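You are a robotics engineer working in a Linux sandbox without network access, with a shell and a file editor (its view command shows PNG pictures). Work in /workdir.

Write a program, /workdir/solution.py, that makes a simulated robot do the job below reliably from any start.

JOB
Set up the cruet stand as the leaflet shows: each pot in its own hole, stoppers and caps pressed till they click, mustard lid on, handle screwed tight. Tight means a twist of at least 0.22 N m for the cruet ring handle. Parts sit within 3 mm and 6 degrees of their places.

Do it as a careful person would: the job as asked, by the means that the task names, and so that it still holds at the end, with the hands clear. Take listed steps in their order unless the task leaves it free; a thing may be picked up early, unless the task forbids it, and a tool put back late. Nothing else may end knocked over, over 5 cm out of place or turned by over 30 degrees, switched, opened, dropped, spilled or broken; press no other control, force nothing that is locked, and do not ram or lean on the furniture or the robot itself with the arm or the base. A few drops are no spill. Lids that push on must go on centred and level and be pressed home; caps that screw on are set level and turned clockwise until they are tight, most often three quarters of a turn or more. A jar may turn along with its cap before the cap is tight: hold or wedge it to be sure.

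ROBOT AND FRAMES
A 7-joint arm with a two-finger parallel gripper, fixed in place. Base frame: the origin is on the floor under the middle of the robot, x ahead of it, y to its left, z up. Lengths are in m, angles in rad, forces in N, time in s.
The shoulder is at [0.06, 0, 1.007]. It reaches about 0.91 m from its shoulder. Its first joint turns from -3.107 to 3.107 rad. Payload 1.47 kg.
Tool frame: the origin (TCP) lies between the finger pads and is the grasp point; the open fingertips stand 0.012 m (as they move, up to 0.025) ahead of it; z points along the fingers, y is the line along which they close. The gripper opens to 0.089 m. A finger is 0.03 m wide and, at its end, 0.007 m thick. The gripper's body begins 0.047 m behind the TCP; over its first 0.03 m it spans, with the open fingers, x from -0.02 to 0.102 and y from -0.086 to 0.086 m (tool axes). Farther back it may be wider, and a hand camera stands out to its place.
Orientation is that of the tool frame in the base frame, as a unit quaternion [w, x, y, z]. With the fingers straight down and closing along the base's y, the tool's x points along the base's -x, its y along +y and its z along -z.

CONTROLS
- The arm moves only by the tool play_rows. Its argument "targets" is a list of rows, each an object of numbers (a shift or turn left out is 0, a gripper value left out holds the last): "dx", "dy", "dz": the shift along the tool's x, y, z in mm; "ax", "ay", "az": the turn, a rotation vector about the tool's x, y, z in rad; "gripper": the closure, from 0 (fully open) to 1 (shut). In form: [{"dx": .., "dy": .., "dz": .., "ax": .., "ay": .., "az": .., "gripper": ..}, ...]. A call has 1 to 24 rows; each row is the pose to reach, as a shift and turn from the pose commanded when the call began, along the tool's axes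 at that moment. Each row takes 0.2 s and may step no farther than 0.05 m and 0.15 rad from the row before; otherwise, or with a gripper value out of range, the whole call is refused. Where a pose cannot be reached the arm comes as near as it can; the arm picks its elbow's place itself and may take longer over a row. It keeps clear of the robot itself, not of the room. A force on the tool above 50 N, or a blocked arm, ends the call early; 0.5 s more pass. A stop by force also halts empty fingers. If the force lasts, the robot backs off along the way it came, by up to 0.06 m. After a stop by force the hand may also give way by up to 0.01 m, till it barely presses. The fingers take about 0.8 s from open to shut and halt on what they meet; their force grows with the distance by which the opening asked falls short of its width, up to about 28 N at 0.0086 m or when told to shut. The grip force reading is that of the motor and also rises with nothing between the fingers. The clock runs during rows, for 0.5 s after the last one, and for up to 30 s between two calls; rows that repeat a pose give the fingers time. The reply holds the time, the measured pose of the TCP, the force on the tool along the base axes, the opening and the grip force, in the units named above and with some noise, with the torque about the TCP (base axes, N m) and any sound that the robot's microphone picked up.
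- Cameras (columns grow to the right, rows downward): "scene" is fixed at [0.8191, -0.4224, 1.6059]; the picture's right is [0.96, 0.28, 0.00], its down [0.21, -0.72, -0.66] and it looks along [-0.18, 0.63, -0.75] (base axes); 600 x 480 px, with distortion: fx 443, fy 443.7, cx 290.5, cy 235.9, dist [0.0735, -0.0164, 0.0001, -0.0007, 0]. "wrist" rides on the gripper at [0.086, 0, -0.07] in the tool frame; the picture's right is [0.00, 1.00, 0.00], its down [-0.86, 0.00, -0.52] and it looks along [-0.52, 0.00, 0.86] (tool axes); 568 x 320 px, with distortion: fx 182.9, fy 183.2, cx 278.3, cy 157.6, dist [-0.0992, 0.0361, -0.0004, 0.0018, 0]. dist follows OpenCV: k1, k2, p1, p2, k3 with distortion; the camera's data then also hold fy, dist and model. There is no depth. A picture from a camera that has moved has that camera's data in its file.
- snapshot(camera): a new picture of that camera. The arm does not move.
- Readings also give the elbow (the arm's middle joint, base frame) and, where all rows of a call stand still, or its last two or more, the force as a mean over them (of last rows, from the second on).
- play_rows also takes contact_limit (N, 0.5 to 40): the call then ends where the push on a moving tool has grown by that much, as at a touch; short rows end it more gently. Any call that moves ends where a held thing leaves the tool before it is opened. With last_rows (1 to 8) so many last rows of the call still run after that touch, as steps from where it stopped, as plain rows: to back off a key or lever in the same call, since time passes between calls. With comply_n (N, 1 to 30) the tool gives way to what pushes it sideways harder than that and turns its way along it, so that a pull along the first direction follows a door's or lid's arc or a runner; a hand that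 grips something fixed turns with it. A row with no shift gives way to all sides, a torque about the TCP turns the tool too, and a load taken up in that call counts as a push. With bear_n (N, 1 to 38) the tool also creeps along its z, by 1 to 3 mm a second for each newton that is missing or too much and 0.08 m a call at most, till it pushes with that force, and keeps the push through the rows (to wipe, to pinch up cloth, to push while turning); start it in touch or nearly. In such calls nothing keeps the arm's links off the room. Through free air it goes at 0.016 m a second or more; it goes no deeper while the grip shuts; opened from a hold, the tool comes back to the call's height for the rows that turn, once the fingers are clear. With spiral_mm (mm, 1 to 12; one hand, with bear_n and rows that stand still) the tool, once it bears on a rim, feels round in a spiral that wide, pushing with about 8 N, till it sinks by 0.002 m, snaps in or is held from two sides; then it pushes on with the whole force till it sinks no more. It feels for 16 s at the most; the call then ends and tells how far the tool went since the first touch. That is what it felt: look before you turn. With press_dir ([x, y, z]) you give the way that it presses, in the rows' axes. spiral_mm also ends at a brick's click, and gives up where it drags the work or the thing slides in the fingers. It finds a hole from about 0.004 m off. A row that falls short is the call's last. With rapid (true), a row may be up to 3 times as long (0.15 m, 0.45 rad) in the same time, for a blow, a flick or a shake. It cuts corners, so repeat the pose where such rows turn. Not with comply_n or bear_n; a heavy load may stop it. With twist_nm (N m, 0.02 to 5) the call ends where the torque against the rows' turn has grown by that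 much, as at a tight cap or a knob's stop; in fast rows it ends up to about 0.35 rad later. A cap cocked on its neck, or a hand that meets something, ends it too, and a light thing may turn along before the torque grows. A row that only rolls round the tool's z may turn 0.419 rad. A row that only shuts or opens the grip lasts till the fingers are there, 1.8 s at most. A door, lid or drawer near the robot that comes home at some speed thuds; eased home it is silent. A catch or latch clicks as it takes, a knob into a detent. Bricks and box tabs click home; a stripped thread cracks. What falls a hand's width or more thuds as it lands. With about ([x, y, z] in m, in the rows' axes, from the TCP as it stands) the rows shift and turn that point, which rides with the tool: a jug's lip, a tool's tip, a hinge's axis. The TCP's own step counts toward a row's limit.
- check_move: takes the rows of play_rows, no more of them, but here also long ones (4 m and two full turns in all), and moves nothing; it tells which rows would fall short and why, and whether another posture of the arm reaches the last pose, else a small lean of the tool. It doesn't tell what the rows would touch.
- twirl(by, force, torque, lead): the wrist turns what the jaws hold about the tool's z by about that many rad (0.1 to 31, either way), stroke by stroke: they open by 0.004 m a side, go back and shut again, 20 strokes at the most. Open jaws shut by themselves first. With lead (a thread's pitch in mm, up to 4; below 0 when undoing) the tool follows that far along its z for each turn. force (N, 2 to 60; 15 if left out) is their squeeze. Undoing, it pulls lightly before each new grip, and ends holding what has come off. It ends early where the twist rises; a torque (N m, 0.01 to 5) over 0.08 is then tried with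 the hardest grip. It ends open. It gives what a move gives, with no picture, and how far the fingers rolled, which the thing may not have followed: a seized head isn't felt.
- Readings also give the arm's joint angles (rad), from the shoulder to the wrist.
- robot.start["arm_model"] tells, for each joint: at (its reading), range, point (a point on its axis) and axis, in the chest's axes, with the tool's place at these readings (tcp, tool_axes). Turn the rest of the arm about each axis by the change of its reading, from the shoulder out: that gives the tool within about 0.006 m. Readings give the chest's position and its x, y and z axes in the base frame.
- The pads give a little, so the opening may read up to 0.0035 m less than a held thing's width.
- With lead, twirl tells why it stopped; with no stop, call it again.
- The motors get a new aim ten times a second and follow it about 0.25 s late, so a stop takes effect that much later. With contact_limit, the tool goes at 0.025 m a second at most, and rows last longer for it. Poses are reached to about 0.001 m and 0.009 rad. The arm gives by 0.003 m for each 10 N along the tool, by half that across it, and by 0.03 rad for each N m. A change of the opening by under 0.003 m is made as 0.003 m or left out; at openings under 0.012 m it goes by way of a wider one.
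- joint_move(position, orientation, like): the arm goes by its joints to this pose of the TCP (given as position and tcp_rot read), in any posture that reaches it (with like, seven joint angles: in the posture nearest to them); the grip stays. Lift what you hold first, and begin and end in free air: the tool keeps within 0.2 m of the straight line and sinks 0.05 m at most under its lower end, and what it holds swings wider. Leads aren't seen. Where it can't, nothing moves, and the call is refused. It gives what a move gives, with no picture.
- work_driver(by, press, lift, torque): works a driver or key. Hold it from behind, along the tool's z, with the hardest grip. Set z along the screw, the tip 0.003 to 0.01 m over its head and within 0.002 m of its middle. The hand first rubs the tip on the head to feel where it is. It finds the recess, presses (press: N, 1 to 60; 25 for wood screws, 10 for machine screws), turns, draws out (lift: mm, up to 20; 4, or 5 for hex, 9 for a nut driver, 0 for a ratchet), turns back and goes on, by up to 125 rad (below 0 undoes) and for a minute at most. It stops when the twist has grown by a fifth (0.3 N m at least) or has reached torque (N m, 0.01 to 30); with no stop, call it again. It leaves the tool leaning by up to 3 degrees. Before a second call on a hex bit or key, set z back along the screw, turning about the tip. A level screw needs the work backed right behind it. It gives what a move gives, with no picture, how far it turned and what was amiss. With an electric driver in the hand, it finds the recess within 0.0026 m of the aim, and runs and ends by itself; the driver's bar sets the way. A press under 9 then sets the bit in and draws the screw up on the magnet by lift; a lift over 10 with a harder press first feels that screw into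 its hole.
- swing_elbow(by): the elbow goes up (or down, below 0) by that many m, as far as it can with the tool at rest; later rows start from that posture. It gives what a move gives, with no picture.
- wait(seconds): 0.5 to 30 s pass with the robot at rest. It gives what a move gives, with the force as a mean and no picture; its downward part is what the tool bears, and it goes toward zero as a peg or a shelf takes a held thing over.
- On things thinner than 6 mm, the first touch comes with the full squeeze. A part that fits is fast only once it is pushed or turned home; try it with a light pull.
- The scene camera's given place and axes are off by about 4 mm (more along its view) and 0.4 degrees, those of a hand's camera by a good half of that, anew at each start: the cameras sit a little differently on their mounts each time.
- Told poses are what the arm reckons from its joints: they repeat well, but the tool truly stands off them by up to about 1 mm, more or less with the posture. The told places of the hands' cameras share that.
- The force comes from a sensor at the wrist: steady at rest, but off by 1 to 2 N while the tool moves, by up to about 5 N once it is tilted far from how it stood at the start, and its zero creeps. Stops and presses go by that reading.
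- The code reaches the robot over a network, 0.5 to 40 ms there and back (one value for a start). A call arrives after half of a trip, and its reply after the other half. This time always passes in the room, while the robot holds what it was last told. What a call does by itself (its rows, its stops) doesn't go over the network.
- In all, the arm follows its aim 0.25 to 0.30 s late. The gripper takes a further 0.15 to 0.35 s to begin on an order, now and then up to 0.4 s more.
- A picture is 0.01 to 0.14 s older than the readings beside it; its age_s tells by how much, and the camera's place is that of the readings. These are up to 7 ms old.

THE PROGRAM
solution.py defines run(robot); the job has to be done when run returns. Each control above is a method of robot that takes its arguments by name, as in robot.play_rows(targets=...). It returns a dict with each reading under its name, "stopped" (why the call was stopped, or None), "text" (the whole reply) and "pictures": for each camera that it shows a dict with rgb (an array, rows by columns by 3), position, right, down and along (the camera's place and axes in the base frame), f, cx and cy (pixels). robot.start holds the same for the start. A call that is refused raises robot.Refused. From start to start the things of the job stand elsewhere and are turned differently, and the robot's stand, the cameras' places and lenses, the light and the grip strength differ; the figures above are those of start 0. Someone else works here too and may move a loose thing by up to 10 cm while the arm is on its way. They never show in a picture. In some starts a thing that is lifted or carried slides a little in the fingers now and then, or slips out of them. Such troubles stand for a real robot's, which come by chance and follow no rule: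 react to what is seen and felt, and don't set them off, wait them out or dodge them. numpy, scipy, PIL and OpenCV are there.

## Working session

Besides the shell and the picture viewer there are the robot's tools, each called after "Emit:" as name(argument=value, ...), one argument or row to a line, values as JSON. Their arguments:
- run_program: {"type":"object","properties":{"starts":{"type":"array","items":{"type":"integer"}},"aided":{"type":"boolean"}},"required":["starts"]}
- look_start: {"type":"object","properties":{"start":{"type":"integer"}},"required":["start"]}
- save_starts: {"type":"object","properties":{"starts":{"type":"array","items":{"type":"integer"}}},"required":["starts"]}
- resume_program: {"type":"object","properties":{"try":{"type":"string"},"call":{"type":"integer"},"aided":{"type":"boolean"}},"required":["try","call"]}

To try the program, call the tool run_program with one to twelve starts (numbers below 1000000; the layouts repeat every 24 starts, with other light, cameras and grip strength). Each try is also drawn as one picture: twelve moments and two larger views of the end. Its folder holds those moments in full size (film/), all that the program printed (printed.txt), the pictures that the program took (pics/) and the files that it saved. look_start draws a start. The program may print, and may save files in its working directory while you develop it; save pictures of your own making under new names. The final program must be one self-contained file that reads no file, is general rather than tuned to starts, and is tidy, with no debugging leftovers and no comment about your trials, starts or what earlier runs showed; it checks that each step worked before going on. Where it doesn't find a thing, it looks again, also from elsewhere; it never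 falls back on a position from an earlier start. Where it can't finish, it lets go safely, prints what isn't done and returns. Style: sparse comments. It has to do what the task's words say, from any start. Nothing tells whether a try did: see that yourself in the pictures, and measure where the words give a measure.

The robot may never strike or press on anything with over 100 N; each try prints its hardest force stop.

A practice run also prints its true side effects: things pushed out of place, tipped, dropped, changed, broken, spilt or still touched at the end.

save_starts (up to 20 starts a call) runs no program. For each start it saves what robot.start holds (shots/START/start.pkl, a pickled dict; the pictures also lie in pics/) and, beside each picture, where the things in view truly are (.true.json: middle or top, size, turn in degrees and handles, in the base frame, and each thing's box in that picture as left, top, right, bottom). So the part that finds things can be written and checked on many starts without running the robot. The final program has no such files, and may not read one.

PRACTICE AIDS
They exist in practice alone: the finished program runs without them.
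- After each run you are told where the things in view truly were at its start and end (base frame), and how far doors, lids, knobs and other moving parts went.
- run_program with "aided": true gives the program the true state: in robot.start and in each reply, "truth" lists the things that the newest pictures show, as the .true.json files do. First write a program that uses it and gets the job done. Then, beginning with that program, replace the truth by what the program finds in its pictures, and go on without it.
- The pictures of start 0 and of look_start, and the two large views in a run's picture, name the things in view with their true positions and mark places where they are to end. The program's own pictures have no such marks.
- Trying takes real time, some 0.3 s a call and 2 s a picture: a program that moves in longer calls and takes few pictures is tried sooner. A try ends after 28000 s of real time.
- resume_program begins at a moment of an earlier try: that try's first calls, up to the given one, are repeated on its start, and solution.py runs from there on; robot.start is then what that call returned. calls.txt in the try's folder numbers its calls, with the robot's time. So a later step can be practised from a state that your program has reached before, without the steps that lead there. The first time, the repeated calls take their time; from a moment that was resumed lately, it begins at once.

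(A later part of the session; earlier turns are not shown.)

```bash
cd /workdir/dev; cat p5_fit.py
```

```text
from p4_view import *  # DEV


# ---------------------------------------------------------------- finding things in pictures

PIXEL = 1 / 183
FREE = np.array([0.03, 0.03, 0.03, 1.0, 1.0, 1.0])  # how far a pose may stray: x, y, z and the three turns
FLAT = np.array([0.03, 0.03, 1e-5, 1e-4, 1e-4, 1.0])
LEVEL = np.array([0.03, 0.03, 5e-4, 1e-4, 1e-4, 1.0])
FLIP = frame(rot([np.pi, 0, 0]))


def nearest(thing, origins, rays, limit=np.inf, rounds=3):
    """How far along each ray it passes closest to the thing, and how close."""
    half, rows = KINDS[thing.kind].bound, np.arange(len(rays))
    t, limit = ((thing.middle - origins) * rays).sum(-1), np.reshape(limit, (-1, 1))
    for count in [int(9 + half / 0.004) if half < 0.15 else 25] + [7] * rounds:
        ts = np.clip(t[:, None] + np.linspace(-half, half, count), 0.02, limit)
        d = thing.distance(origins[..., None, :] + rays[:, None] * ts[..., None])
        k = d.argmin(1)
        t, half = ts[rows, k], 2 * half / (count - 1)
    return t, d[rows, k]


def on_marks(thing, origins, rays):
    """The same for the edges of the thing's marks, with the way out of the mark."""
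    x, y, z, radius, facing = np.array(KINDS[thing.kind].marks).T
    towards = (rays @ thing.axis)[:, None]
    centres = apply(thing.T, np.c_[x, y, z] * MM) - origins[..., None, :]
    t = (centres @ thing.axis) / np.where(np.abs(towards) < 1e-3, 1e-3, towards)
    off = rays[:, None] * t[..., None] - centres
    d = np.where((towards * facing < -0.12) & (t > 0), norm(off) - radius * MM, 1.0)
    rows, k = np.arange(len(rays)), d.argmin(1)
    out = unit(off[rows, k])
    out = out - thing.axis * (out * rays).sum(-1, keepdims=True) / np.where(np.abs(towards) < 0.1, 1, towards)
    return np.maximum(t[rows, k], 0.02), d[rows, k] / norm(out), unit(out)


def passes(thing, origin, rays, margin):
    to = thing.middle - origin
    return (rays @ to > 0) & (norm(np.cross(rays, to)) < KINDS[thing.kind].bound + margin) | (norm(to) < KINDS[thing.kind].bound)


def hidden(origin, rays, t, others):
    covered = np.zeros(len(rays), bool)
    for other in others:
        near = passes(other, origin, rays, 0.003) & ~covered
        if other.kind not in BOARDS and near.any():
            along, d = nearest(other, origin, rays[near], t[near] - 4 * MM, 1)
            covered[near] = d < 0.5 * MM + along * PIXEL
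    return covered


class Edges:
    """The rays along a thing's outline and marks in some views, and the pose that it is expected near."""

    def __init__(self, thing, views, others, leeway=FREE, axes=np.eye(3), most=150):
        self.thing, self.views, self.leeway, self.axes, self.anchor = thing, views, leeway, axes, thing.T
        found = [np.zeros((0, 6))]
        for (i, view), mark in itertools.product(enumerate(views), range(1 + bool(KINDS[thing.kind].marks))):
            own, sharpness = view.outline('mark' if mark else thing.label)
            origin, rays = view.T[:3, 3], own @ view.T[:3, :3].T
            keep = np.flatnonzero(passes(thing, origin, rays, 0.008))
            keep = keep[np.linspace(0, len(keep) - 1, min(len(keep), most)).astype(int)]
            if len(keep):
                t = (on_marks if mark else nearest)(thing, origin, rays[keep])[0]
                keep = keep[~hidden(origin, rays[keep], t, others + view.carried)]
                weight = np.minimum(sharpness[keep] / 0.5, 1) ** 2 * min(1, 30 / (len(keep) + 1))
                found.append(np.c_[own[keep], weight, np.tile([i, mark], (len(keep), 1))])
        found = np.vstack(found)
        self.own, self.weight, self.index, self.mark = found[:, :3], found[:, 3], found[:, 4].astype(int), found[:, 5] > 0

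    def equations(self, scale):
        """Weighted misses in pixels, and how they change with the thing's pose and with the camera's mount."""
        cameras = np.array([view.T for view in self.views])[self.index]
        R, origins = cameras[:, :3, :3], cameras[:, :3, 3]
        rays = (R @ self.own[..., None])[..., 0]
        thing, mark = self.thing, self.mark
        t, d, out = np.zeros(len(rays)), np.zeros(len(rays)), np.zeros_like(rays)
        t[~mark], d[~mark] = nearest(thing, origins[~mark], rays[~mark])
        out[~mark] = slope(thing.distance, (origins + rays * t[:, None])[~mark])
        if mark.any():
            t[mark], d[mark], out[mark] = on_marks(thing, origins[mark], rays[mark])
        out -= rays * (out * rays).sum(-1, keepdims=True)
        self.miss = d / (t * PIXEL)
        root = np.sqrt(self.weight) * (norm(out) > 0.25) / (1 + (self.miss / scale) ** 2) / 0.4
        out, arm = unit(out) * (root / (t * PIXEL))[:, None], rays * t[:, None]
        by_pose = -np.hstack([out @ self.axes, np.cross(origins + arm - thing.middle, out) @ self.axes])
        by_mount = np.hstack([(v[:, None] @ R)[:, 0] for v in (out, np.cross(arm, out))])
        return self.miss * root, by_pose, by_mount

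    def strayed(self):
        anchor = Thing(self.thing.kind, self.anchor)
        return np.r_[(self.thing.middle - anchor.middle) @ self.axes, rotvec((self.thing.T @ inv(anchor.T))[:3, :3]) @ self.axes]

    def shift(self, step):
        middle, R = self.thing.middle, rot(self.axes @ step[3:])
        self.thing.T = frame(R, middle + self.axes @ step[:3] - R @ middle) @ self.thing.T


def fit(edges, scales=(6, 4, 3, 2, 1.5, 1.2, 1.2), mount=None, slack=(0.004,) * 3 + (0.006,) * 3):
    """Moves the things, and the camera's mount if given, till their outlines match."""
    prior = np.concatenate([e.leeway for e in edges] + [[1e-7] * 6 if mount is None else slack]) ** -2.0
    for scale in scales:
        off = np.zeros(6) if mount is None else np.r_[mount[:3, 3], rotvec(mount[:3, :3])]
        H, g = np.diag(prior), prior * np.concatenate([e.strayed() for e in edges] + [off])
        for i, e in enumerate(edges):
            miss, by_pose, by_mount = e.equations(scale)
            J, own = np.hstack([by_pose, by_mount]), np.r_[6 * i:6 * i + 6, -6:0]
            H[np.ix_(own, own)] += J.T @ J
            g[own] += J.T @ miss
        damping = np.tile([0.004] * 3 + [0.12] * 3, len(edges) + 1) ** -2.0
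        step = -np.linalg.solve(H + np.diag(damping), g).reshape(-1, 6)
        for e, own in zip(edges, step):
            e.shift(own * (1.3 if scale > 1.5 else 1))
        if mount is not None:
            mount[:] = mount @ frame(rot(step[-1, 3:]), step[-1, :3])


class Patch:
    """Pixels round a thing in some views, to tell how well a pose explains them."""

    def __init__(self, thing, views, others, across=30):
        self.parts, bound = [], KINDS[thing.kind].bound
        shell = thing.middle + bound * unit(np.array(list(itertools.product((-1, 0, 1), repeat=3)), float))
        for view in views:
            uv = np.clip(view.project(shell)[0], 0, np.array(view.size[::-1]) - 1)
            low, high = uv.min(0), uv.max(0)
            step = max(1, np.sqrt(np.prod(high - low)) / across)
            uv = np.round(np.mgrid[low[0]:high[0]:step, low[1]:high[1]:step].reshape(2, -1).T)
            (share, free), marks = view.share(thing.label, uv), view.share('mark', uv)[0]
            origin, rays = view.T[:3, 3], view.rays(uv) @ view.T[:3, :3].T
            free &= passes(thing, origin, rays, 0)
            if free.any():
                t = nearest(thing, origin, rays[free], rounds=1)[0]
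                free[free] = (share[free] > 0.5) | ~hidden(origin, rays[free], t, others + view.carried)
            self.parts.append((origin, rays[free], share[free], (marks * share)[free]))

    def overlaps(self, thing):
        """For each view the area that model and picture share, and the area that either covers."""
        sums = np.zeros((len(self.parts), 2))
        for total, (origin, rays, share, marks) in zip(sums, self.parts):
            if len(rays):
                layers = [(nearest(thing, origin, rays, rounds=2), share, 1)]
                if KINDS[thing.kind].marks:
                    layers.append((on_marks(thing, origin, rays), marks, 1.5))
                for (t, d, *_), seen, weight in layers:
                    model = np.clip(0.5 - d / (t * PIXEL), 0, 1)
                    total += weight * np.array([np.minimum(model, seen).sum(), np.maximum(model, seen).sum()])
        return sums

    def agreement(self, thing):
        shared, either = self.overlaps(thing).sum(0)
        return shared / (either + 3)


class Votes:
    """A grid over the table that tells where the views agree on a class."""
    CELL = 0.01

    def __init__(self, views, centre, half, height):
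        self.corner = np.r_[centre[:2] - half, TABLE + self.CELL / 2]
        counts = np.round(np.array([2 * half, 2 * half, height]) / self.CELL).astype(int)
        grid = self.corner + self.CELL * np.moveaxis(np.indices(counts), 0, -1)
        self.views, self.pixels = views, []
        for view in views:
            uv, inside = view.project(grid)
            u, v = np.moveaxis(np.round(uv * inside[..., None]).astype(np.int32), -1, 0)
            self.pixels.append((v * view.size[1] + u, inside & view.open[v, u]))

    def of(self, label):
        total, count, best = 0, 0, 0
        for view, (pixel, free) in zip(self.views, self.pixels):
            share = view.maps[label].ravel()[pixel] * free / np.float32(255)
            total, count, best = total + share, count + free, np.maximum(best, share)
        return (total - best) / np.maximum(count - 1, 1).astype(np.float32) * (count > 1)

    def spots(self, kind, most, lift=0.0):
        """Likely poses: big things level and that far above the table, parts upright at any height."""
        size, votes = KINDS[kind], self.of(Thing(kind, None).label)
        if size.bound < 0.1:
            score, yaws = ndimage.gaussian_filter(votes, size.bound / 2.2 / self.CELL, mode='constant'), None
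        else:
            skin = Thing(kind, frame(p=UP * lift)).skin(260)
            padded, (nx, ny, nz) = np.pad(np.moveaxis(votes, 2, 0), ((0, 0), (25, 25), (25, 25))), votes.shape
            yaws = np.arange(0, 360, 7.5) * DEG
            cells = np.round(apply(turn_z(yaws), skin) / self.CELL + [25, 25, -0.45]).astype(int)
            score = np.dstack([sum(padded[min(k, nz - 1), i:i + nx, j:j + ny] for i, j, k in c) for c in cells]) / len(skin)
        found = []
        while len(found) < most and score.max() > 0.04:
            i, j, k = np.unravel_index(score.argmax(), score.shape)
            p = self.corner + self.CELL * np.array([i, j, k])
            if yaws is None:
                found.append(frame(p=p - UP * size.height / 2))
            else:
                found.append(frame(rot(UP * yaws[k]), [p[0], p[1], TABLE + lift]))
            r = int(np.ceil(size.radius * (1.3 if yaws is None else 0.9) / self.CELL))
            score[max(i - r, 0):i + r + 1, max(j - r, 0):j + r + 1] = 0
        return found


def about_middle(kind, T, turns):
    centre = frame(p=UP * KINDS[kind].height / 2)
    return T @ centre @ turns @ inv(centre)


def guesses(kind, T):
    """Poses about the same middle from which to start fitting."""
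    if kind == 'leaflet':
        return T @ turn_z(np.array([-25, 0, 25]) * DEG)
    if KINDS[kind].bound > 0.1:
        return T @ turn_z(np.arange(4) * 90 * DEG)
    lying = turn_z(np.arange(8) * 45 * DEG) @ frame(rot([90 * DEG, 0, 0]))
    ends = turn_z(np.arange(3) * 60 * DEG) if kind == 'handle' else np.array([np.eye(4), FLIP])
    upright = frame(p=Thing(kind, T).middle - UP * KINDS[kind].height / 2)
    return np.concatenate([[T], about_middle(kind, upright, np.concatenate([ends, lying]))])


def leeway_of(kind):
    if kind == 'gallery':
        return np.array([0.03, 0.03, 0.01, 0.15, 0.15, 1.0])
    return FLAT if KINDS[kind].bound > 0.1 else FREE


def refine(thing, views, others, leeway=None, scales=(3, 2, 1.5, 1.2, 1.2), **options):
    fit([Edges(thing, views, others, leeway_of(thing.kind) if leeway is None else leeway, **options)], scales)
    return thing


def standing(thing, way, height):
    """The thing stood on one end, with that end at the height."""
    R = swing(thing.axis, way * UP) @ thing.T[:3, :3]
    return Thing(thing.kind, frame(R, [*thing.middle[:2], height + KINDS[thing.kind].height * (way < 0)]))


def identify(kind, T, views, others, seat=None):
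    """The pose near T that best explains the views, how well it does, and its lead over quite different poses."""
    tries = [Thing(kind, guess) for guess in guesses(kind, T)]
    patch = Patch(tries[0], views, others)
    edges = Edges(tries[0], views, others, leeway_of(kind), most=40)
    for thing in tries:
        edges.thing, edges.anchor = thing, thing.T
        fit([edges], (10, 6, 4, 3, 2, 2))
    tries = [refine(thing, views, others, most=80) for thing in sorted(tries, key=patch.agreement)[-3:]]
    best, small = max(tries, key=patch.agreement), KINDS[kind].bound < 0.1
    if small:
        tries.append(refine(Thing(kind, about_middle(kind, best.T, FLIP)), views, others, most=80))
        floor = floor_under(best.middle, others)
        stands = [(1, floor), (-1, floor)] + ([] if seat is None or norm(seat - best.middle) > 0.08 else [(1, seat[2])])
        tries += [refine(standing(best, way, height), views, others, LEVEL, most=80) for way, height in stands]
    patch = Patch(best, views, others, 45)
    scores = np.array([patch.agreement(thing) + 0.02 * (i > 3) for i, thing in enumerate(tries)])
    best = tries[scores.argmax()]
    turn = np.array([angle_between(*(t.axis if small else t.T[:3, 0] for t in (thing, best))) for thing in tries])
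    rivals = scores[(turn > 50 * DEG) & ((turn < 130 * DEG) | (kind != 'sleeve'))]
    return best, scores.max(), scores.max() - rivals.max(initial=0)


def presence(view, thing, others):
    """How much of the thing the view should show, and how much of that it does show."""
    points, origin = thing.skin(60), view.T[:3, 3]
    share, free = view.share(thing.label, *view.project(points))
    if free.any():
        sight = points[free] - origin
        free[free] = ~hidden(origin, unit(sight), norm(sight), others + view.carried)
    return free.mean(), share[free].sum() / max(free.sum(), 1)
```

```bash
cd /workdir/dev; cat p6_eyes.py devlog.py
```

```text
from p5_fit import *  # DEV


# ---------------------------------------------------------------- keeping track of the things

PARTS = ('sleeve', 'mustard', 'pepper', 'salt', 'lid', 'cap', 'cap', 'vinegar', 'oil', 'stopper', 'stopper', 'handle')
# Stations of a sweep over the table: bearing from the shoulder, reach, the camera's heading against the bearing, tilt.
SWEEP = ((85, 0.53, -90, -10), (55, 0.53, -90, -10), (25, 0.53, -90, -10), (-20, 0.53, 90, -10), (10, 0.53, 90, -10),
         (40, 0.53, 90, -10), (40, 0.5, -20, 15), (0, 0.5, 20, 15))


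class Eyes:
    """Keeps the things' poses up to date from the wrist camera."""

    def __init__(self, arm):
        self.arm, self.things, self.segment, self.mount = arm, arm.things, Segmenter(), np.eye(4)
        self.camera = inv(arm.T) @ camera_pose(arm.robot.start['pictures']['wrist'])

    def others(self, thing):
        return [other for other in self.things if other is not thing and other is not self.arm.held]

    def named(self, kind):
        return [thing for thing in self.things if thing.kind == kind]

    @property
    def stand(self):
        """The part of the stand that is best seen."""
        return next(thing for kind in ('gallery', 'foot') for thing in self.named(kind) if thing.placed)

    def look(self):
        picture, held = self.arm.robot.snapshot(camera='wrist')['pictures']['wrist'], self.arm.held
        tool = camera_pose(picture) @ inv(self.camera)
        view = View(picture, self.segment(picture['rgb'][:ROWS]), tool, self.arm.width, self.mount)
        if held:
            self.check_hold(view)
            view.carried = [Thing(held.kind, tool @ self.arm.hold)]
        log_view(self, picture, view)  # DEV
        return view

    def glance(self, point, distance, earlier=(), about=None):
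        """Looks at the point from a free place, and from another side than the earlier views did."""
        yaw, tilt, right, down, far = grid(np.arange(16) * 22.5 * DEG, np.array([-20, 0, 20, 40]) * DEG,
                                           [-0.45, 0, 0.45], [-0.3, -0.05], [1, 1.25, 1.6])
        R, ray = tool_rot(yaw, tilt), unit(np.c_[right, down, np.ones_like(far)])
        T = frame(R, point - (R @ apply(self.camera, ray * distance * far[:, None])[..., None])[..., 0])
        back = unit((T @ self.camera)[:, :3, 3] - point)
        cost = 2.5 * (far - 1) + 0.6 * np.abs(right) + 0.4 * np.abs(tilt) + np.abs(angle_between(back, UP) - 0.6)
        cost += 2 * hidden(point, back, distance * far, self.others(about))
        for view in earlier:
            cost += 4 * short_of(angle_between(back, view.T[:3, 3] - point), 50 * DEG) ** 2
            cost += 0.3 * R[:, :, 0] @ view.tool[:3, 0]
        q, reached = self.arm.chain.postures(T)
        cost += 0.35 * np.abs(q - self.arm.q)[:, :6].max(1) + 0.08 * np.abs(q - self.arm.q)[:, 6]
        cost[~reached | (self.arm.gaps(q, self.arm.body())[0] < 0.025)] = np.inf
        for i in np.argsort(cost)[:8]:
            if np.isfinite(cost[i]) and self.arm.route(q[i]):
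                self.arm.travel(T[i], q[i])
                return self.look()
        raise Trouble('there is no place to look from')

    def glances(self, point, distance, count, about=None):
        views = []
        for _ in range(count):
            views.append(self.glance(point, distance, views, about))
        return views

    def sweep(self, turn=0.0):
        views = []
        for bearing, reach, facing, tilt in SWEEP:
            bearing = (bearing + turn) * DEG
            place = self.arm.chain.shoulder * [1, 1, 0] + reach * level(bearing) + UP * (TABLE + 0.38)
            self.arm.travel(frame(tool_rot(bearing + facing * DEG, tilt * DEG), place))
            views.append(self.look())
        return views

    def survey(self):
        """Finds everything, and how the camera really sits on the hand."""
        self.arm.floor = TABLE + KINDS['leaflet'].height
        self.arm.nudge(UP * max(0.0, TABLE + 0.35 - self.arm.T[2, 3]))
        views = []
        for turn in (0, 12, -12):
            views += self.sweep(turn)
            found = self.take_stock(views)
            if {'foot', 'leaflet', 'gallery'} <= {thing.kind for thing in found}:
                break
        else:
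            raise Trouble('the foot, the gallery and the leaflet are not all to be found')
        self.things[:], self.arm.floor = found, TABLE
        log_things(self, 'survey')  # DEV
        foot = self.named('foot')[0]
        foot.placed = True
        close = self.examine(foot, 4)
        for scales in ((6, 4, 3, 2), (2, 1.5, 1.2, 1.2)):
            fit([Edges(foot, close, self.others(foot), FLAT)], scales, self.mount)
        log('mount', self.mount[:3, 3] / MM, rotvec(self.mount[:3, :3]) / MM)  # DEV
        for thing in self.things:
            if thing is not foot:
                refine(thing, views + close, self.others(thing), most=60)
        log_things(self, 'calibrated')  # DEV

    def take_stock(self, views):
        found, centre = [], self.arm.chain.shoulder + 0.48 * level(25 * DEG)
        low, high = Votes(views, centre, 0.6, 0.12), Votes(views, centre, 0.7, 0.27)
        for kind in ('foot', 'leaflet', 'gallery'):
            found += self.find(kind, high if kind == 'leaflet' else low, found)
        boards = [[identify(kind, T, views, found)[:2] for kind in BOARDS] for T in low.spots('rack', 2)]
        if len(boards) == 2:
            pairs = (boards[0][0], boards[1][1]), (boards[0][1], boards[1][0])
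            found += [board for board, _ in max(pairs, key=lambda pair: pair[0][1] + pair[1][1])]
        for kind in PARTS:
            found += self.find(kind, low, found)
        return found

    @staticmethod
    def find(kind, votes, others, lift=None, enough=0.25):
        """The best thing of that kind in the votes' views that is not among the others, in a list."""
        spots = votes.spots(kind, 2 + 2 * (kind in PARTS), 0.016 * (kind == 'gallery') if lift is None else lift)
        twins = [other.middle for other in others if other.kind == kind]
        found = [identify(kind, T, votes.views, others)[:2] for T in spots]
        log('  find', kind, [(np.round(t.middle, 3), round(a, 2)) for t, a in found])  # DEV
        found = [(thing, agreement) for thing, agreement in found if agreement > enough
                 and all(norm(thing.middle - twin) > 1.2 * KINDS[kind].radius for twin in twins)]
        return [max(found, key=lambda pair: pair[1])[0]] if found else []

    def search(self, kind, point, others, lift=None):
        """Looks for a thing round the point, then all over the table."""
        found = self.find(kind, Votes(self.glances(point, 0.3, 3), point, 0.25, 0.17), others, lift, 0.35)
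        for turn in (6, -15):
            centre = self.arm.chain.shoulder + 0.48 * level(25 * DEG)
            found = found or self.find(kind, Votes(self.sweep(turn), centre, 0.6, 0.17), others, lift)
        if not found:
            raise Trouble(f'the {kind} is nowhere to be seen')
        return found[0]

    def seek(self, thing):
        """Finds a thing again that is not where it was."""
        log('SEEK', thing.kind)  # DEV
        if thing is not self.stand:
            thing.T = self.search(thing.kind, thing.middle, self.others(thing)).T
            return
        loose = [other for other in self.others(thing) if not other.placed]
        T = self.search(thing.kind, thing.middle, loose, thing.T[2, 3] - TABLE).T
        turns = T @ turn_z(np.array([0, np.pi]))
        T = turns[(turns[:, :3, 0] @ thing.T[:3, 0]).argmax()] if thing.kind == 'gallery' else T
        self.move_stand(frame(rot(UP * heading(T[:3, 0])), [*T[:2, 3], thing.T[2, 3]]))

    def move_stand(self, T):
        change = T @ inv(self.stand.T)
        for thing in self.things:
            if thing.placed:
                thing.T = change @ thing.T

    def follow_stand(self, views):
        """Fits the stand anew; tells whether it is about where it was."""
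        stand, others = self.stand, self.others(self.stand)
        now = refine(Thing(stand.kind, stand.T), views, others, FLAT, (8, 5, 3, 2, 1.5, 1.2, 1.2))
        agreement = Patch(now, views[-1:], others).agreement(now)
        shift = norm(now.skin(20) - stand.skin(20)).max()
        log('  stand %s %.2f shift %.1f' % (stand.kind, agreement, shift / MM))  # DEV
        if agreement > 0.6:
            self.move_stand(now.T)
        return agreement > 0.6 and shift < 5 * MM

    def examine_stand(self, count=2):
        for _ in range(4):
            views = self.glances(self.stand.middle, 0.24, count, self.stand)
            if self.follow_stand(views):
                return views
            self.seek(self.stand)
        raise Trouble('the stand cannot be made out')

    def examine(self, thing, count=2, seat=None):
        """Fixes a thing's pose from close by, and gives the views; looks for it if it is not there."""
        views, big = [], KINDS[thing.kind].bound > 0.1
        for _ in range(count + 8):
            view = self.glance(thing.middle, 0.125 + KINDS[thing.kind].bound, views, thing)
            if presence(view, thing, self.others(thing))[1] < (0.6 if big else 0.2):
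                self.seek(thing)
                views = []
                continue
            views.append(view)
            if len(views) < 2:
                continue
            found, agreement, lead = identify(thing.kind, thing.T, views, self.others(thing), seat)
            shared, either = Patch(found, views, self.others(thing)).overlaps(found).T
            each, thing.T = shared / (either + 3), found.T
            log('  examine %s %.2f lead %.2f' % (thing.kind, agreement, lead), each.round(2), log_error(thing))  # DEV
            if each.min() < 0.6 * each.max() or agreement < 0.45:
                views = views[1:]
            elif len(views) >= count and (lead > 0.04 or len(views) >= 4):
                return views
        raise Trouble(f'the {thing.kind} cannot be made out')

    def notice(self, views, subject):
        """Updates the neighbours from the views; tells whether all of them are still there."""
        gone = []
        for thing in self.others(subject):
            if thing.label in ('board', 'leaflet') or thing.placed and thing is not self.stand:
                continue
            near = [view for view in views if norm(thing.middle - view.T[:3, 3]) < 0.38]
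            seen = [(view, *presence(view, thing, self.others(thing))) for view in near]
            seen = [(view, share) for view, visible, share in seen if visible > (0.25 if thing.placed else 0.7)]
            if seen and max(share for _, share in seen) < (0.5 if thing.placed else 0.12):
                gone.append(thing)
            elif len(seen) > 1 and thing.kind in PARTS and norm(thing.middle - subject.middle) < 0.16:
                found, agreement, _ = identify(thing.kind, thing.T, [view for view, _ in seen], self.others(thing))
                if agreement > 0.5:
                    thing.T = found.T
        for thing in gone:
            self.seek(thing)
        return not gone

    def confirm(self, thing, views):
        """Looks once more before the fingers go round the thing."""
        view, others = self.look(), self.others(thing)
        if presence(view, thing, others)[0] < 0.4:
            return
        now = refine(Thing(thing.kind, thing.T), [view], others, LEVEL * [1, 1, 1, 1, 1, 0.01], (8, 5, 3, 2, 1.5))
        agreement = Patch(now, [view], others).agreement(now)
        log('  confirm %.2f shift %.1f' % (agreement, norm(now.middle - thing.middle) / MM))  # DEV
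        if norm(now.middle - thing.middle) > 3.5 * MM or agreement < 0.35:
            raise Trouble(f'the {thing.kind} is not where it was')
        refine(thing, views + [view], others, LEVEL if abs(thing.axis[2]) > 0.9999 else FREE)
        log('  confirmed', log_error(thing))  # DEV

    def check_hold(self, view):
        """Corrects the pose of the held part in the fingers."""
        arm, axes = self.arm, view.tool[:3, :3]
        T, flat = view.tool @ arm.hold, 0.3 if arm.held.kind != 'gallery' else 0.1
        firm = refine(Thing(arm.held.kind, T), [view], [], np.array([4e-4, 1e-4, 4e-4, 0.002, 0.01, 0.002]), axes=axes)
        slid = refine(Thing(arm.held.kind, T), [view], [], np.array([0.01, 1e-4, 0.01, 0.002, flat, 0.002]),
                      (10, 6, 4, 3, 2, 1.5, 1.2, 1.2), axes=axes)
        patch = Patch(firm, [view], [], 45)
        agreements = patch.agreement(firm), patch.agreement(slid)
        log_hold(self, view, firm, slid, agreements)  # DEV
        if max(agreements) > 0.45:
            arm.hold = inv(view.tool) @ (slid if agreements[1] > agreements[0] + 0.025 else firm).T
            arm.held.T = arm.T @ arm.hold
import os,sys,time,pickle,numpy as np
np.set_printoptions(precision=3,suppress=True,linewidth=220)
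_f=None
NAMES={'cruet stand foot':'foot','cruet spacer sleeve':'sleeve','cruet gallery plate':'gallery','stoneware oil cruet':'oil','stoneware vinegar cruet':'vinegar','china salt pot':'salt','china pepper pot':'pepper','stoneware mustard pot':'mustard','mustard pot lid':'lid','cruet stopper':'stopper','shaker cap':'cap','cruet ring handle':'handle','cruet gallery board':'rails','cruet pot board':'rack','cruet stand leaflet':'leaflet'}
class _D: truth=[]; seen={}; shots=[]; job=None; calls=0
def log(*a):
    global _f
    if _f is None: _f=open('log.txt','a',buffering=1) if '/runs/' in os.getcwd() else sys.stdout
    print(*a,file=_f)
def log_reply(name,args,r):
    _D.calls+=1
    extra=[l[:110] for l in r['text'].split('\n') if not l.startswith(('clock','position','tcp_rot','ft_force','moment','gripper_w','grasp_f','joint','elbow','chest','mean'))]
    a={k:v for k,v in args.items() if k not in('targets','position','orientation','like','press_dir')}
    if 'targets' in args: a['n']=len(args['targets']); a['to']=[round(v,3 if k[0] in 'ag' else 1) for k,v in args['targets'][-1].items()]
    if 'like' in args:
        d=np.abs(np.array(args['like'])-r['joint angles']).max()
        if d>0.1: a['offlike']=round(d,2)
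    log('    .',_D.calls,r['clock'],name,a,r['position'],r['ft_force'],r['gripper_width'],*extra)
def dev_weights():
    return pickle.load(open('/workdir/nets/current.pkl','rb'))
def dev_start(job):
    _D.job=job; robot=job.arm.robot
    class Tap:
        start=robot.start; Refused=robot.Refused
        def __getattr__(s,n): return getattr(robot,n)
        def snapshot(s,**k):
            r=robot.snapshot(**k); _D.truth=r.get('truth') or []; _D.calls+=1; new={}
            for t in _D.truth:
                if t['name'] in NAMES: new.setdefault(NAMES[t['name']],[]).append(t)
            for k,v in new.items(): _D.seen[k]=v if len(v)==2 or k not in('cap','stopper') else v+[t for t in _D.seen.get(k,[]) if np.abs(np.subtract(t['centre'],v[0]['centre'])).max()>.015][:1]
            return r
    job.arm.robot=Tap()
def log_view(eyes,picture,view):
    a=eyes.arm
    _D.shots.append(dict(picture,T=view.tool,q=a.q,width=a.width,truth=_D.truth,call=_D.calls,mount=eyes.mount.copy(),held=a.held and a.held.kind,hold=a.hold,things=[(t.kind,t.T,t.placed) for t in eyes.things if t is not a.held]))
    log('    . %d picture #%d'%(_D.calls,len(_D.shots)-1))
    if len(_D.shots)%25==0: dev_save()
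def dev_save():
    if '/runs/' in os.getcwd(): pickle.dump(_D.shots,open('shots.pkl','wb'))
def dev_end(job): dev_save(); log('END, cpu %.0f'%time.process_time())
def log_error(th):
    c=_D.seen.get(th.kind)
    if not c: return ''
    m=th.middle-(th.T[:3,1]*.001 if th.kind=='gallery' else 0)
    t=min(c,key=lambda t:np.abs(m-t['centre']).max()); tilt=np.degrees(np.arccos(np.clip(th.axis[2],-1,1)))
    s='ERR %s tilt %.0f/%d'%(np.round((m-t['centre'])*1e3,1),tilt,t['tilt'])
    if th.kind in('foot','gallery','rack','rails','leaflet'): s+=' yaw %.1f'%((np.degrees(np.arctan2(th.T[1,0],th.T[0,0]))-t['yaw']+180)%360-180)
    return s
def log_things(eyes,tag):
    if tag=='done': return
    for t in eyes.things: log('  ',tag,t.kind,t.middle,log_error(t))
def _lean(h): return np.degrees(np.arctan2(h[0,2],-h[2,2]))
def log_way(tag,w): log('  %s lean %.0f tilt %.0f hold %s opening %.0f away %s j7 %.1f'%(tag,_lean(w.hold),np.degrees(np.arccos(-w.T[2,2]*.999999)),w.hold[:3,3]*1e3,w.opening*1e3,w.away.round(1),w.q[6]))
def log_held(eyes): log('  hold',eyes.arm.hold[:3,3]*1e3,'lean %.1f'%_lean(eyes.arm.hold))
def log_hold(eyes,view,firm,slid,ag):
    I=np.linalg.inv(view.tool); now=type(firm)(firm.kind,view.tool@eyes.arm.hold); d=lambda t:'%s %.1f'%(((t.middle-now.middle)@view.tool[:3,:3]*1e3).round(1),_lean(I@t.T)-_lean(eyes.arm.hold))
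    log('  in hand firm %.2f'%ag[0],d(firm),'slid %.2f'%ag[1],d(slid),'prior',log_error(now))
```

```bash
cd /workdir/dev; cat p7_plan.py
```

```text
from p6_eyes import *  # DEV


# ---------------------------------------------------------------- choosing grips

QUARTERS = (0, 90, 180, 270)
# Where a part may be gripped: half its width there, the heights from and to (mm), and the turns about its axis.
BANDS = {
    'sleeve': [(14, 0, 28, (0,))], 'mustard': [(20, 3, 54, (0,))], 'cap': [(17, 0, 13, (0,))],
    'salt': [(16.5, 2, 56, (0,))], 'pepper': [(16.5, 2, 56, (0,))],
    'oil': [(23.5, 3, 68, (0,))], 'vinegar': [(23.5, 3, 68, (0,))],
    'lid': [(7.8, 19, 25, (0,)), (20, 6, 9, (0,))], 'stopper': [(11.8, 11, 23.5, (0,))],
    'handle': [(5.8, 32, 70, (70, 90, 110, 250, 270, 290)), (4, 108, 123, (0, 180))],
    'gallery': [(13, 6, 30, QUARTERS)], 'foot': [(6, 22, 77, QUARTERS)],
}
# The tilts at which a part stays put on the table, besides upright.
RESTS = {'gallery': (), 'handle': (97,), 'lid': (130,)}
TURNS = turn_z(np.arange(24) * 15 * DEG)
HOVER = 0.06
GAP = 1.5 * MM


@dataclass
class Grips:
    holds: np.ndarray  # the part's pose in the tool frame
    cost: np.ndarray
    width: float


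@dataclass
class Way:
    """How the hand gets to a part, or away from it."""
    T: np.ndarray
    hold: np.ndarray
    width: float
    opening: float
    away: np.ndarray
    q: np.ndarray

    @property
    def pose(self):
        return self.T @ self.hold


def own_gap(kind, holds, balls):
    return KINDS[kind].shape(apply(inv(holds), balls[:, :3])) - balls[:, 3]


@cache
def grips_on(kind, band):
    """Grips with the part's axis between the pads, at any lean and place on them."""
    half, low, high = np.multiply(band[:3], MM)
    tip, inset = tip_depth(2 * half), min(0.008, (high - low) / 2)
    lean, turn, height, x, depth = grid(np.arange(-170, 181, 10) * DEG, np.multiply(band[3], DEG),
                                        np.linspace(low + inset, high - inset, 1 + int((high - low) / 0.018)),
                                        np.arange(-12, 13, 6) * MM, np.array([2.5, 4.5, 7.5, 12, 18]) * MM)
    R = rot(np.outer(np.pi - lean, [0, 1, 0])) @ rot(np.outer(turn, UP))
    holds = frame(R, np.c_[x, 0 * x, tip - depth] - R[:, :, 2] * height[:, None])
    heights = np.linspace(low, high, 30)
    line = apply(holds, np.outer(heights, UP))
    inside = np.minimum(0.015 - np.abs(line[..., 0]), 0.019 - np.abs(line[..., 2] - tip + 0.019))
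    touching = inside > MM
    chord = touching.mean(1) * (high - low)
    lever = np.abs(touching @ heights / np.maximum(touching.sum(1), 1) - KINDS[kind].height / 2)
    cost = 1.5 * short_of(chord, min(high - low, 0.026)) + 1.5 * short_of(inside.max(1), 0.009) ** 2 + lever / 0.06
    hand = hand_balls(2 * half)
    gaps = own_gap(kind, holds, hand)
    good = (chord > min(0.45 * (high - low), 0.01)) & (gaps > np.where(hand[:, 3] > 0, GAP, -0.4 * MM)).all(1)
    return Grips(holds[good], cost[good], 2 * half)


def alike(kind, T):
    """The poses in which the part looks the same."""
    poses = T @ TURNS if kind in TURNED else T[None]
    return np.concatenate([poses, about_middle(kind, poses, FLIP)]) if kind == 'sleeve' else poses


class Stance:
    """The ways to have the hand on a part in one of some poses; each is checked only when it comes into question."""

    def __init__(self, arm, part, grips, poses, rise, care=1.0):
        self.chain, self.kind, self.grips, self.poses, self.rise = arm.chain, part.kind, grips, poses, rise
        others = [thing for thing in arm.things if thing is not part]
        self.fixed = [thing for thing in others if thing.label in ('board', 'foot', 'gallery')]
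        self.loose = [thing for thing in others if thing not in self.fixed]
        T = poses[None, :, :3].astype(np.float32) @ inv(grips.holds)[:, None].astype(np.float32)
        tilt, stretch = angle_between(T[..., 2], -UP), norm(T[..., 3] - 0.272 * T[..., 2] - self.chain.shoulder)
        hand = hand_balls(grips.width + 0.009)
        hand = hand[(hand[:, 3] > 0.015) | (hand[:, 2] == hand[:, 2].max())].astype(np.float32)
        possible = (tilt < 100 * DEG) & (stretch < 0.725)
        up = T[possible][:, 2]
        possible[possible] = up[:, 3] + (up[:, :3] @ hand[:, :3].T - hand[:, 3]).min(1) > TABLE + GAP
        cost = care * (tilt / (50 * DEG)) ** 2 + 0.5 * np.maximum(-T[..., 2, 0], 0) + 8 * np.maximum(stretch - 0.66, 0)
        self.cost = np.where(possible, cost + 0.6, np.inf)
        self.unchecked, self.ways = possible, {}

    def tightness(self, T, balls, shifts):
        """A cost for how closely the balls pass things when the tool is shifted so."""
        balls = moved(T, balls)[:, None] + as_balls(shifts)[..., None, :]
        fixed = clearance(balls, self.fixed, 0.006).min(1)
        loose = clearance(balls, self.loose, 0.012, 0).min(1)
        return np.where(np.minimum(fixed, loose) > GAP, short_of(fixed, 0.005) + 3 * short_of(loose, 0.012) ** 2, np.inf)

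    def check(self, rows, cols):
        expected, width = self.cost[rows, cols] - 0.6, self.grips.width
        self.unchecked[rows, cols], self.cost[rows, cols] = False, np.inf
        holds = self.grips.holds[rows]
        T = self.poses[cols] @ inv(holds)
        ok = np.isfinite(self.tightness(T, hand_balls(width + 0.009), np.zeros((1, 3))))
        if not ok.any():
            return
        q, reached = self.chain.postures(T[ok])
        reached &= self.chain.inverse(shifted(T[ok], UP * self.rise), q, 6)[1]
        reached &= clearance(self.chain.balls(q)[0], self.fixed + self.loose) > 0.01
        ok[ok] = reached
        if not ok.any():
            return
        rows, cols, expected, holds, T, q = rows[ok], cols[ok], expected[ok], holds[ok], T[ok], q[reached]
        carrying = self.tightness(T, hand_balls(width), np.outer(np.linspace(0, self.rise, 6), UP))
        closing = T[:, :3, 1]
        for away in (unit(UP - closing * closing[:, 2:]), -T[:, :3, 2]):
            shifts = away[:, None] * np.array([0, 0.15, 0.35, 0.65, 1])[:, None] * HOVER
            reached = self.chain.inverse(shifted(T, away * HOVER), q, 6)[1]
            for opening in (min(width + 0.02, OPEN), width + 0.009):
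                hand = hand_balls(opening)
                gap = own_gap(self.kind, inv(shifted(T[:, None], shifts)) @ self.poses[cols, None], hand).min((1, 2))
                cost = expected + np.maximum(carrying, self.tightness(T, hand, shifts)) + short_of(gap, 0.008)
                for i in np.flatnonzero(reached & (gap > GAP) & (cost < self.cost[rows, cols] - 1e-3)):
                    self.cost[rows[i], cols[i]] = cost[i]
                    self.ways[rows[i], cols[i]] = Way(T[i], holds[i], width, opening, away[i], q[i])


def cheapest(*stances, most=np.inf):
    """The cost of the best grip that serves all the stances, and its way for each; no ways if there is none."""
    while True:
        total = stances[0].grips.cost + sum(stance.cost.min(1) for stance in stances)
        row = total.argmin()
        if not total[row] < most:
            return np.inf, []
        unsure = [stance for stance in stances if stance.unchecked[row, stance.cost[row].argmin()]]
        if not unsure:
            return total[row], [stance.ways[row, stance.cost[row].argmin()] for stance in stances]
        stance = unsure[0]
        rows, cols = np.nonzero(stance.unchecked & (total < most)[:, None])
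        first = np.argsort(total[rows] + stance.cost[rows, cols] - stance.cost.min(1)[rows])[:80]
        stance.check(rows[first], cols[first])


def free_spots(things, part, shoulder):
    """Flat places for the part between the things on the table, the best first."""
    cell, size = 0.01, 300
    corner = shoulder[:2] - cell * size / 2
    height, within = np.full((size, size), TABLE), np.zeros((size, size), np.uint8)
    others = [thing for thing in things if thing is not part]
    for thing in others:
        skin = apply(thing.T, KINDS[thing.kind].skin)
        np.maximum.at(height, tuple(((skin[:, :2] - corner) / cell).astype(int).T), skin[:, 2])
    cv2.fillConvexPoly(within, cv2.convexHull(cv2.findNonZero(np.uint8(height > TABLE + 0.004))), 1)
    room = ndimage.distance_transform_edt(height < TABLE + 0.011) * cell - KINDS[part.kind].bound
    span = 2 * int(np.ceil(KINDS[part.kind].bound / cell)) + 1
    flat = ndimage.maximum_filter(height, span) - ndimage.minimum_filter(height, span) < 0.003
    points = np.dstack([corner + cell * (np.moveaxis(np.indices((size, size)), 0, -1) + 0.5), height])
    inland = ndimage.distance_transform_edt(within) * cell
    score = np.minimum(room, 0.08) + np.minimum(inland, 0.07) - 0.25 * np.abs(norm((points - shoulder)[..., :2]) - 0.52)
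    score -= 0.05 * norm(points - part.middle)
    score[~flat | (room < 0.015) | (inland < 0.03)] = -np.inf
    spots = []
    while len(spots) < 5 and np.isfinite(score.max()):
        spots.append(points[np.unravel_index(score.argmax(), score.shape)])
        score[norm(points - spots[-1]) < 0.05] = -np.inf
    return spots


def rests(kind, spot, shoulder, tilts=None):
    """For each way that the part can rest on the spot, the poses that amount to it."""
    inward = heading(shoulder - spot)
    for tilt in (0, *RESTS.get(kind, (90,))) if tilts is None else tilts:
        for turn in (0,) if tilt in (0, 180) else (0, 60, -60, 120, -120, 180):
            R = rot(UP * (inward + (turn + 90) * DEG)) @ rot([tilt * DEG, 0, 0])
            origin = -R[:, 2] * KINDS[kind].height / 2 * [1, 1, 0] - UP * (KINDS[kind].skin @ R[2]).min()
            T = frame(R, spot + origin)
            if tilt in (0, 180):
                yield T @ TURNS
            else:
                yield T @ turn_z(np.array([0, np.pi])) if kind == 'handle' else alike(kind, T)


class Planner:
    """Finds how to take a part to its seat: at once, or by way of a spot where it is taken anew."""

    def __init__(self, arm):
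        self.arm = arm

    def stances(self, part, poses, rise=0.05, care=1.0):
        return [Stance(self.arm, part, grips_on(part.kind, band), poses, rise, care) for band in BANDS[part.kind]]

    @staticmethod
    def leg(picks, places, most):
        options = [(cheapest(*pair, most=most - 2 * i), 2 * i) for i, pair in enumerate(zip(picks, places))]
        return min(((cost + extra, ways) for (cost, ways), extra in options), key=lambda option: option[0])

    def rests(self, part, tilts=None):
        for spot in free_spots(self.arm.things, part, self.arm.chain.shoulder):
            yield list(rests(part.kind, spot, self.arm.chain.shoulder, tilts))

    def plan(self, part, seats, rise, care):
        """The way to pick the part, and the poses to take it to."""
        picks, places = self.stances(part, alike(part.kind, part.T)), self.stances(part, seats, rise, care)
        cost, ways = self.leg(picks, places, 14)
        best = (cost, ways[0], seats) if ways else (20, None, None)
        aside = None
        for options in self.rests(part) if cost > 6 else ():
            for poses in options:
                between = self.stances(part, poses)
                first, ways = self.leg(picks, between, best[0] - 3)
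                if ways:
                    aside = aside or (ways[0], poses)
                    again = self.stances(part, alike(part.kind, ways[1].pose))
                    total = first + self.leg(again, places, best[0] - first - 1)[0] + 1
                    best = (total, ways[0], poses) if total < best[0] else best
            if best[1]:
                break
        log('  plan %s direct %.1f best %.1f' % (part.kind, cost, best[0]), 'staged' if best[2] is not seats else '')  # DEV
        if not best[1] and not aside:
            raise Trouble(f'the {part.kind} cannot be gripped where it is')
        return best[1:] if best[1] else aside

    def aside(self, part):
        """The same to get the part out of the way."""
        picks = self.stances(part, alike(part.kind, part.T))
        for options in self.rests(part):
            for poses in options:
                ways = self.leg(picks, self.stances(part, poses), 14)[1]
                if ways:
                    return ways[0], poses
        raise Trouble(f'the {part.kind} cannot be taken out of the way')

    def placing(self, poses, rise=0.05, care=1.0):
        """The way to put the held part in one of the poses, if there is one."""
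        grips = Grips(self.arm.hold[None], np.zeros(1), self.arm.width + MM)
        ways = cheapest(Stance(self.arm, self.arm.held, grips, poses, rise, care))[1]
        return ways[0] if ways else None
```

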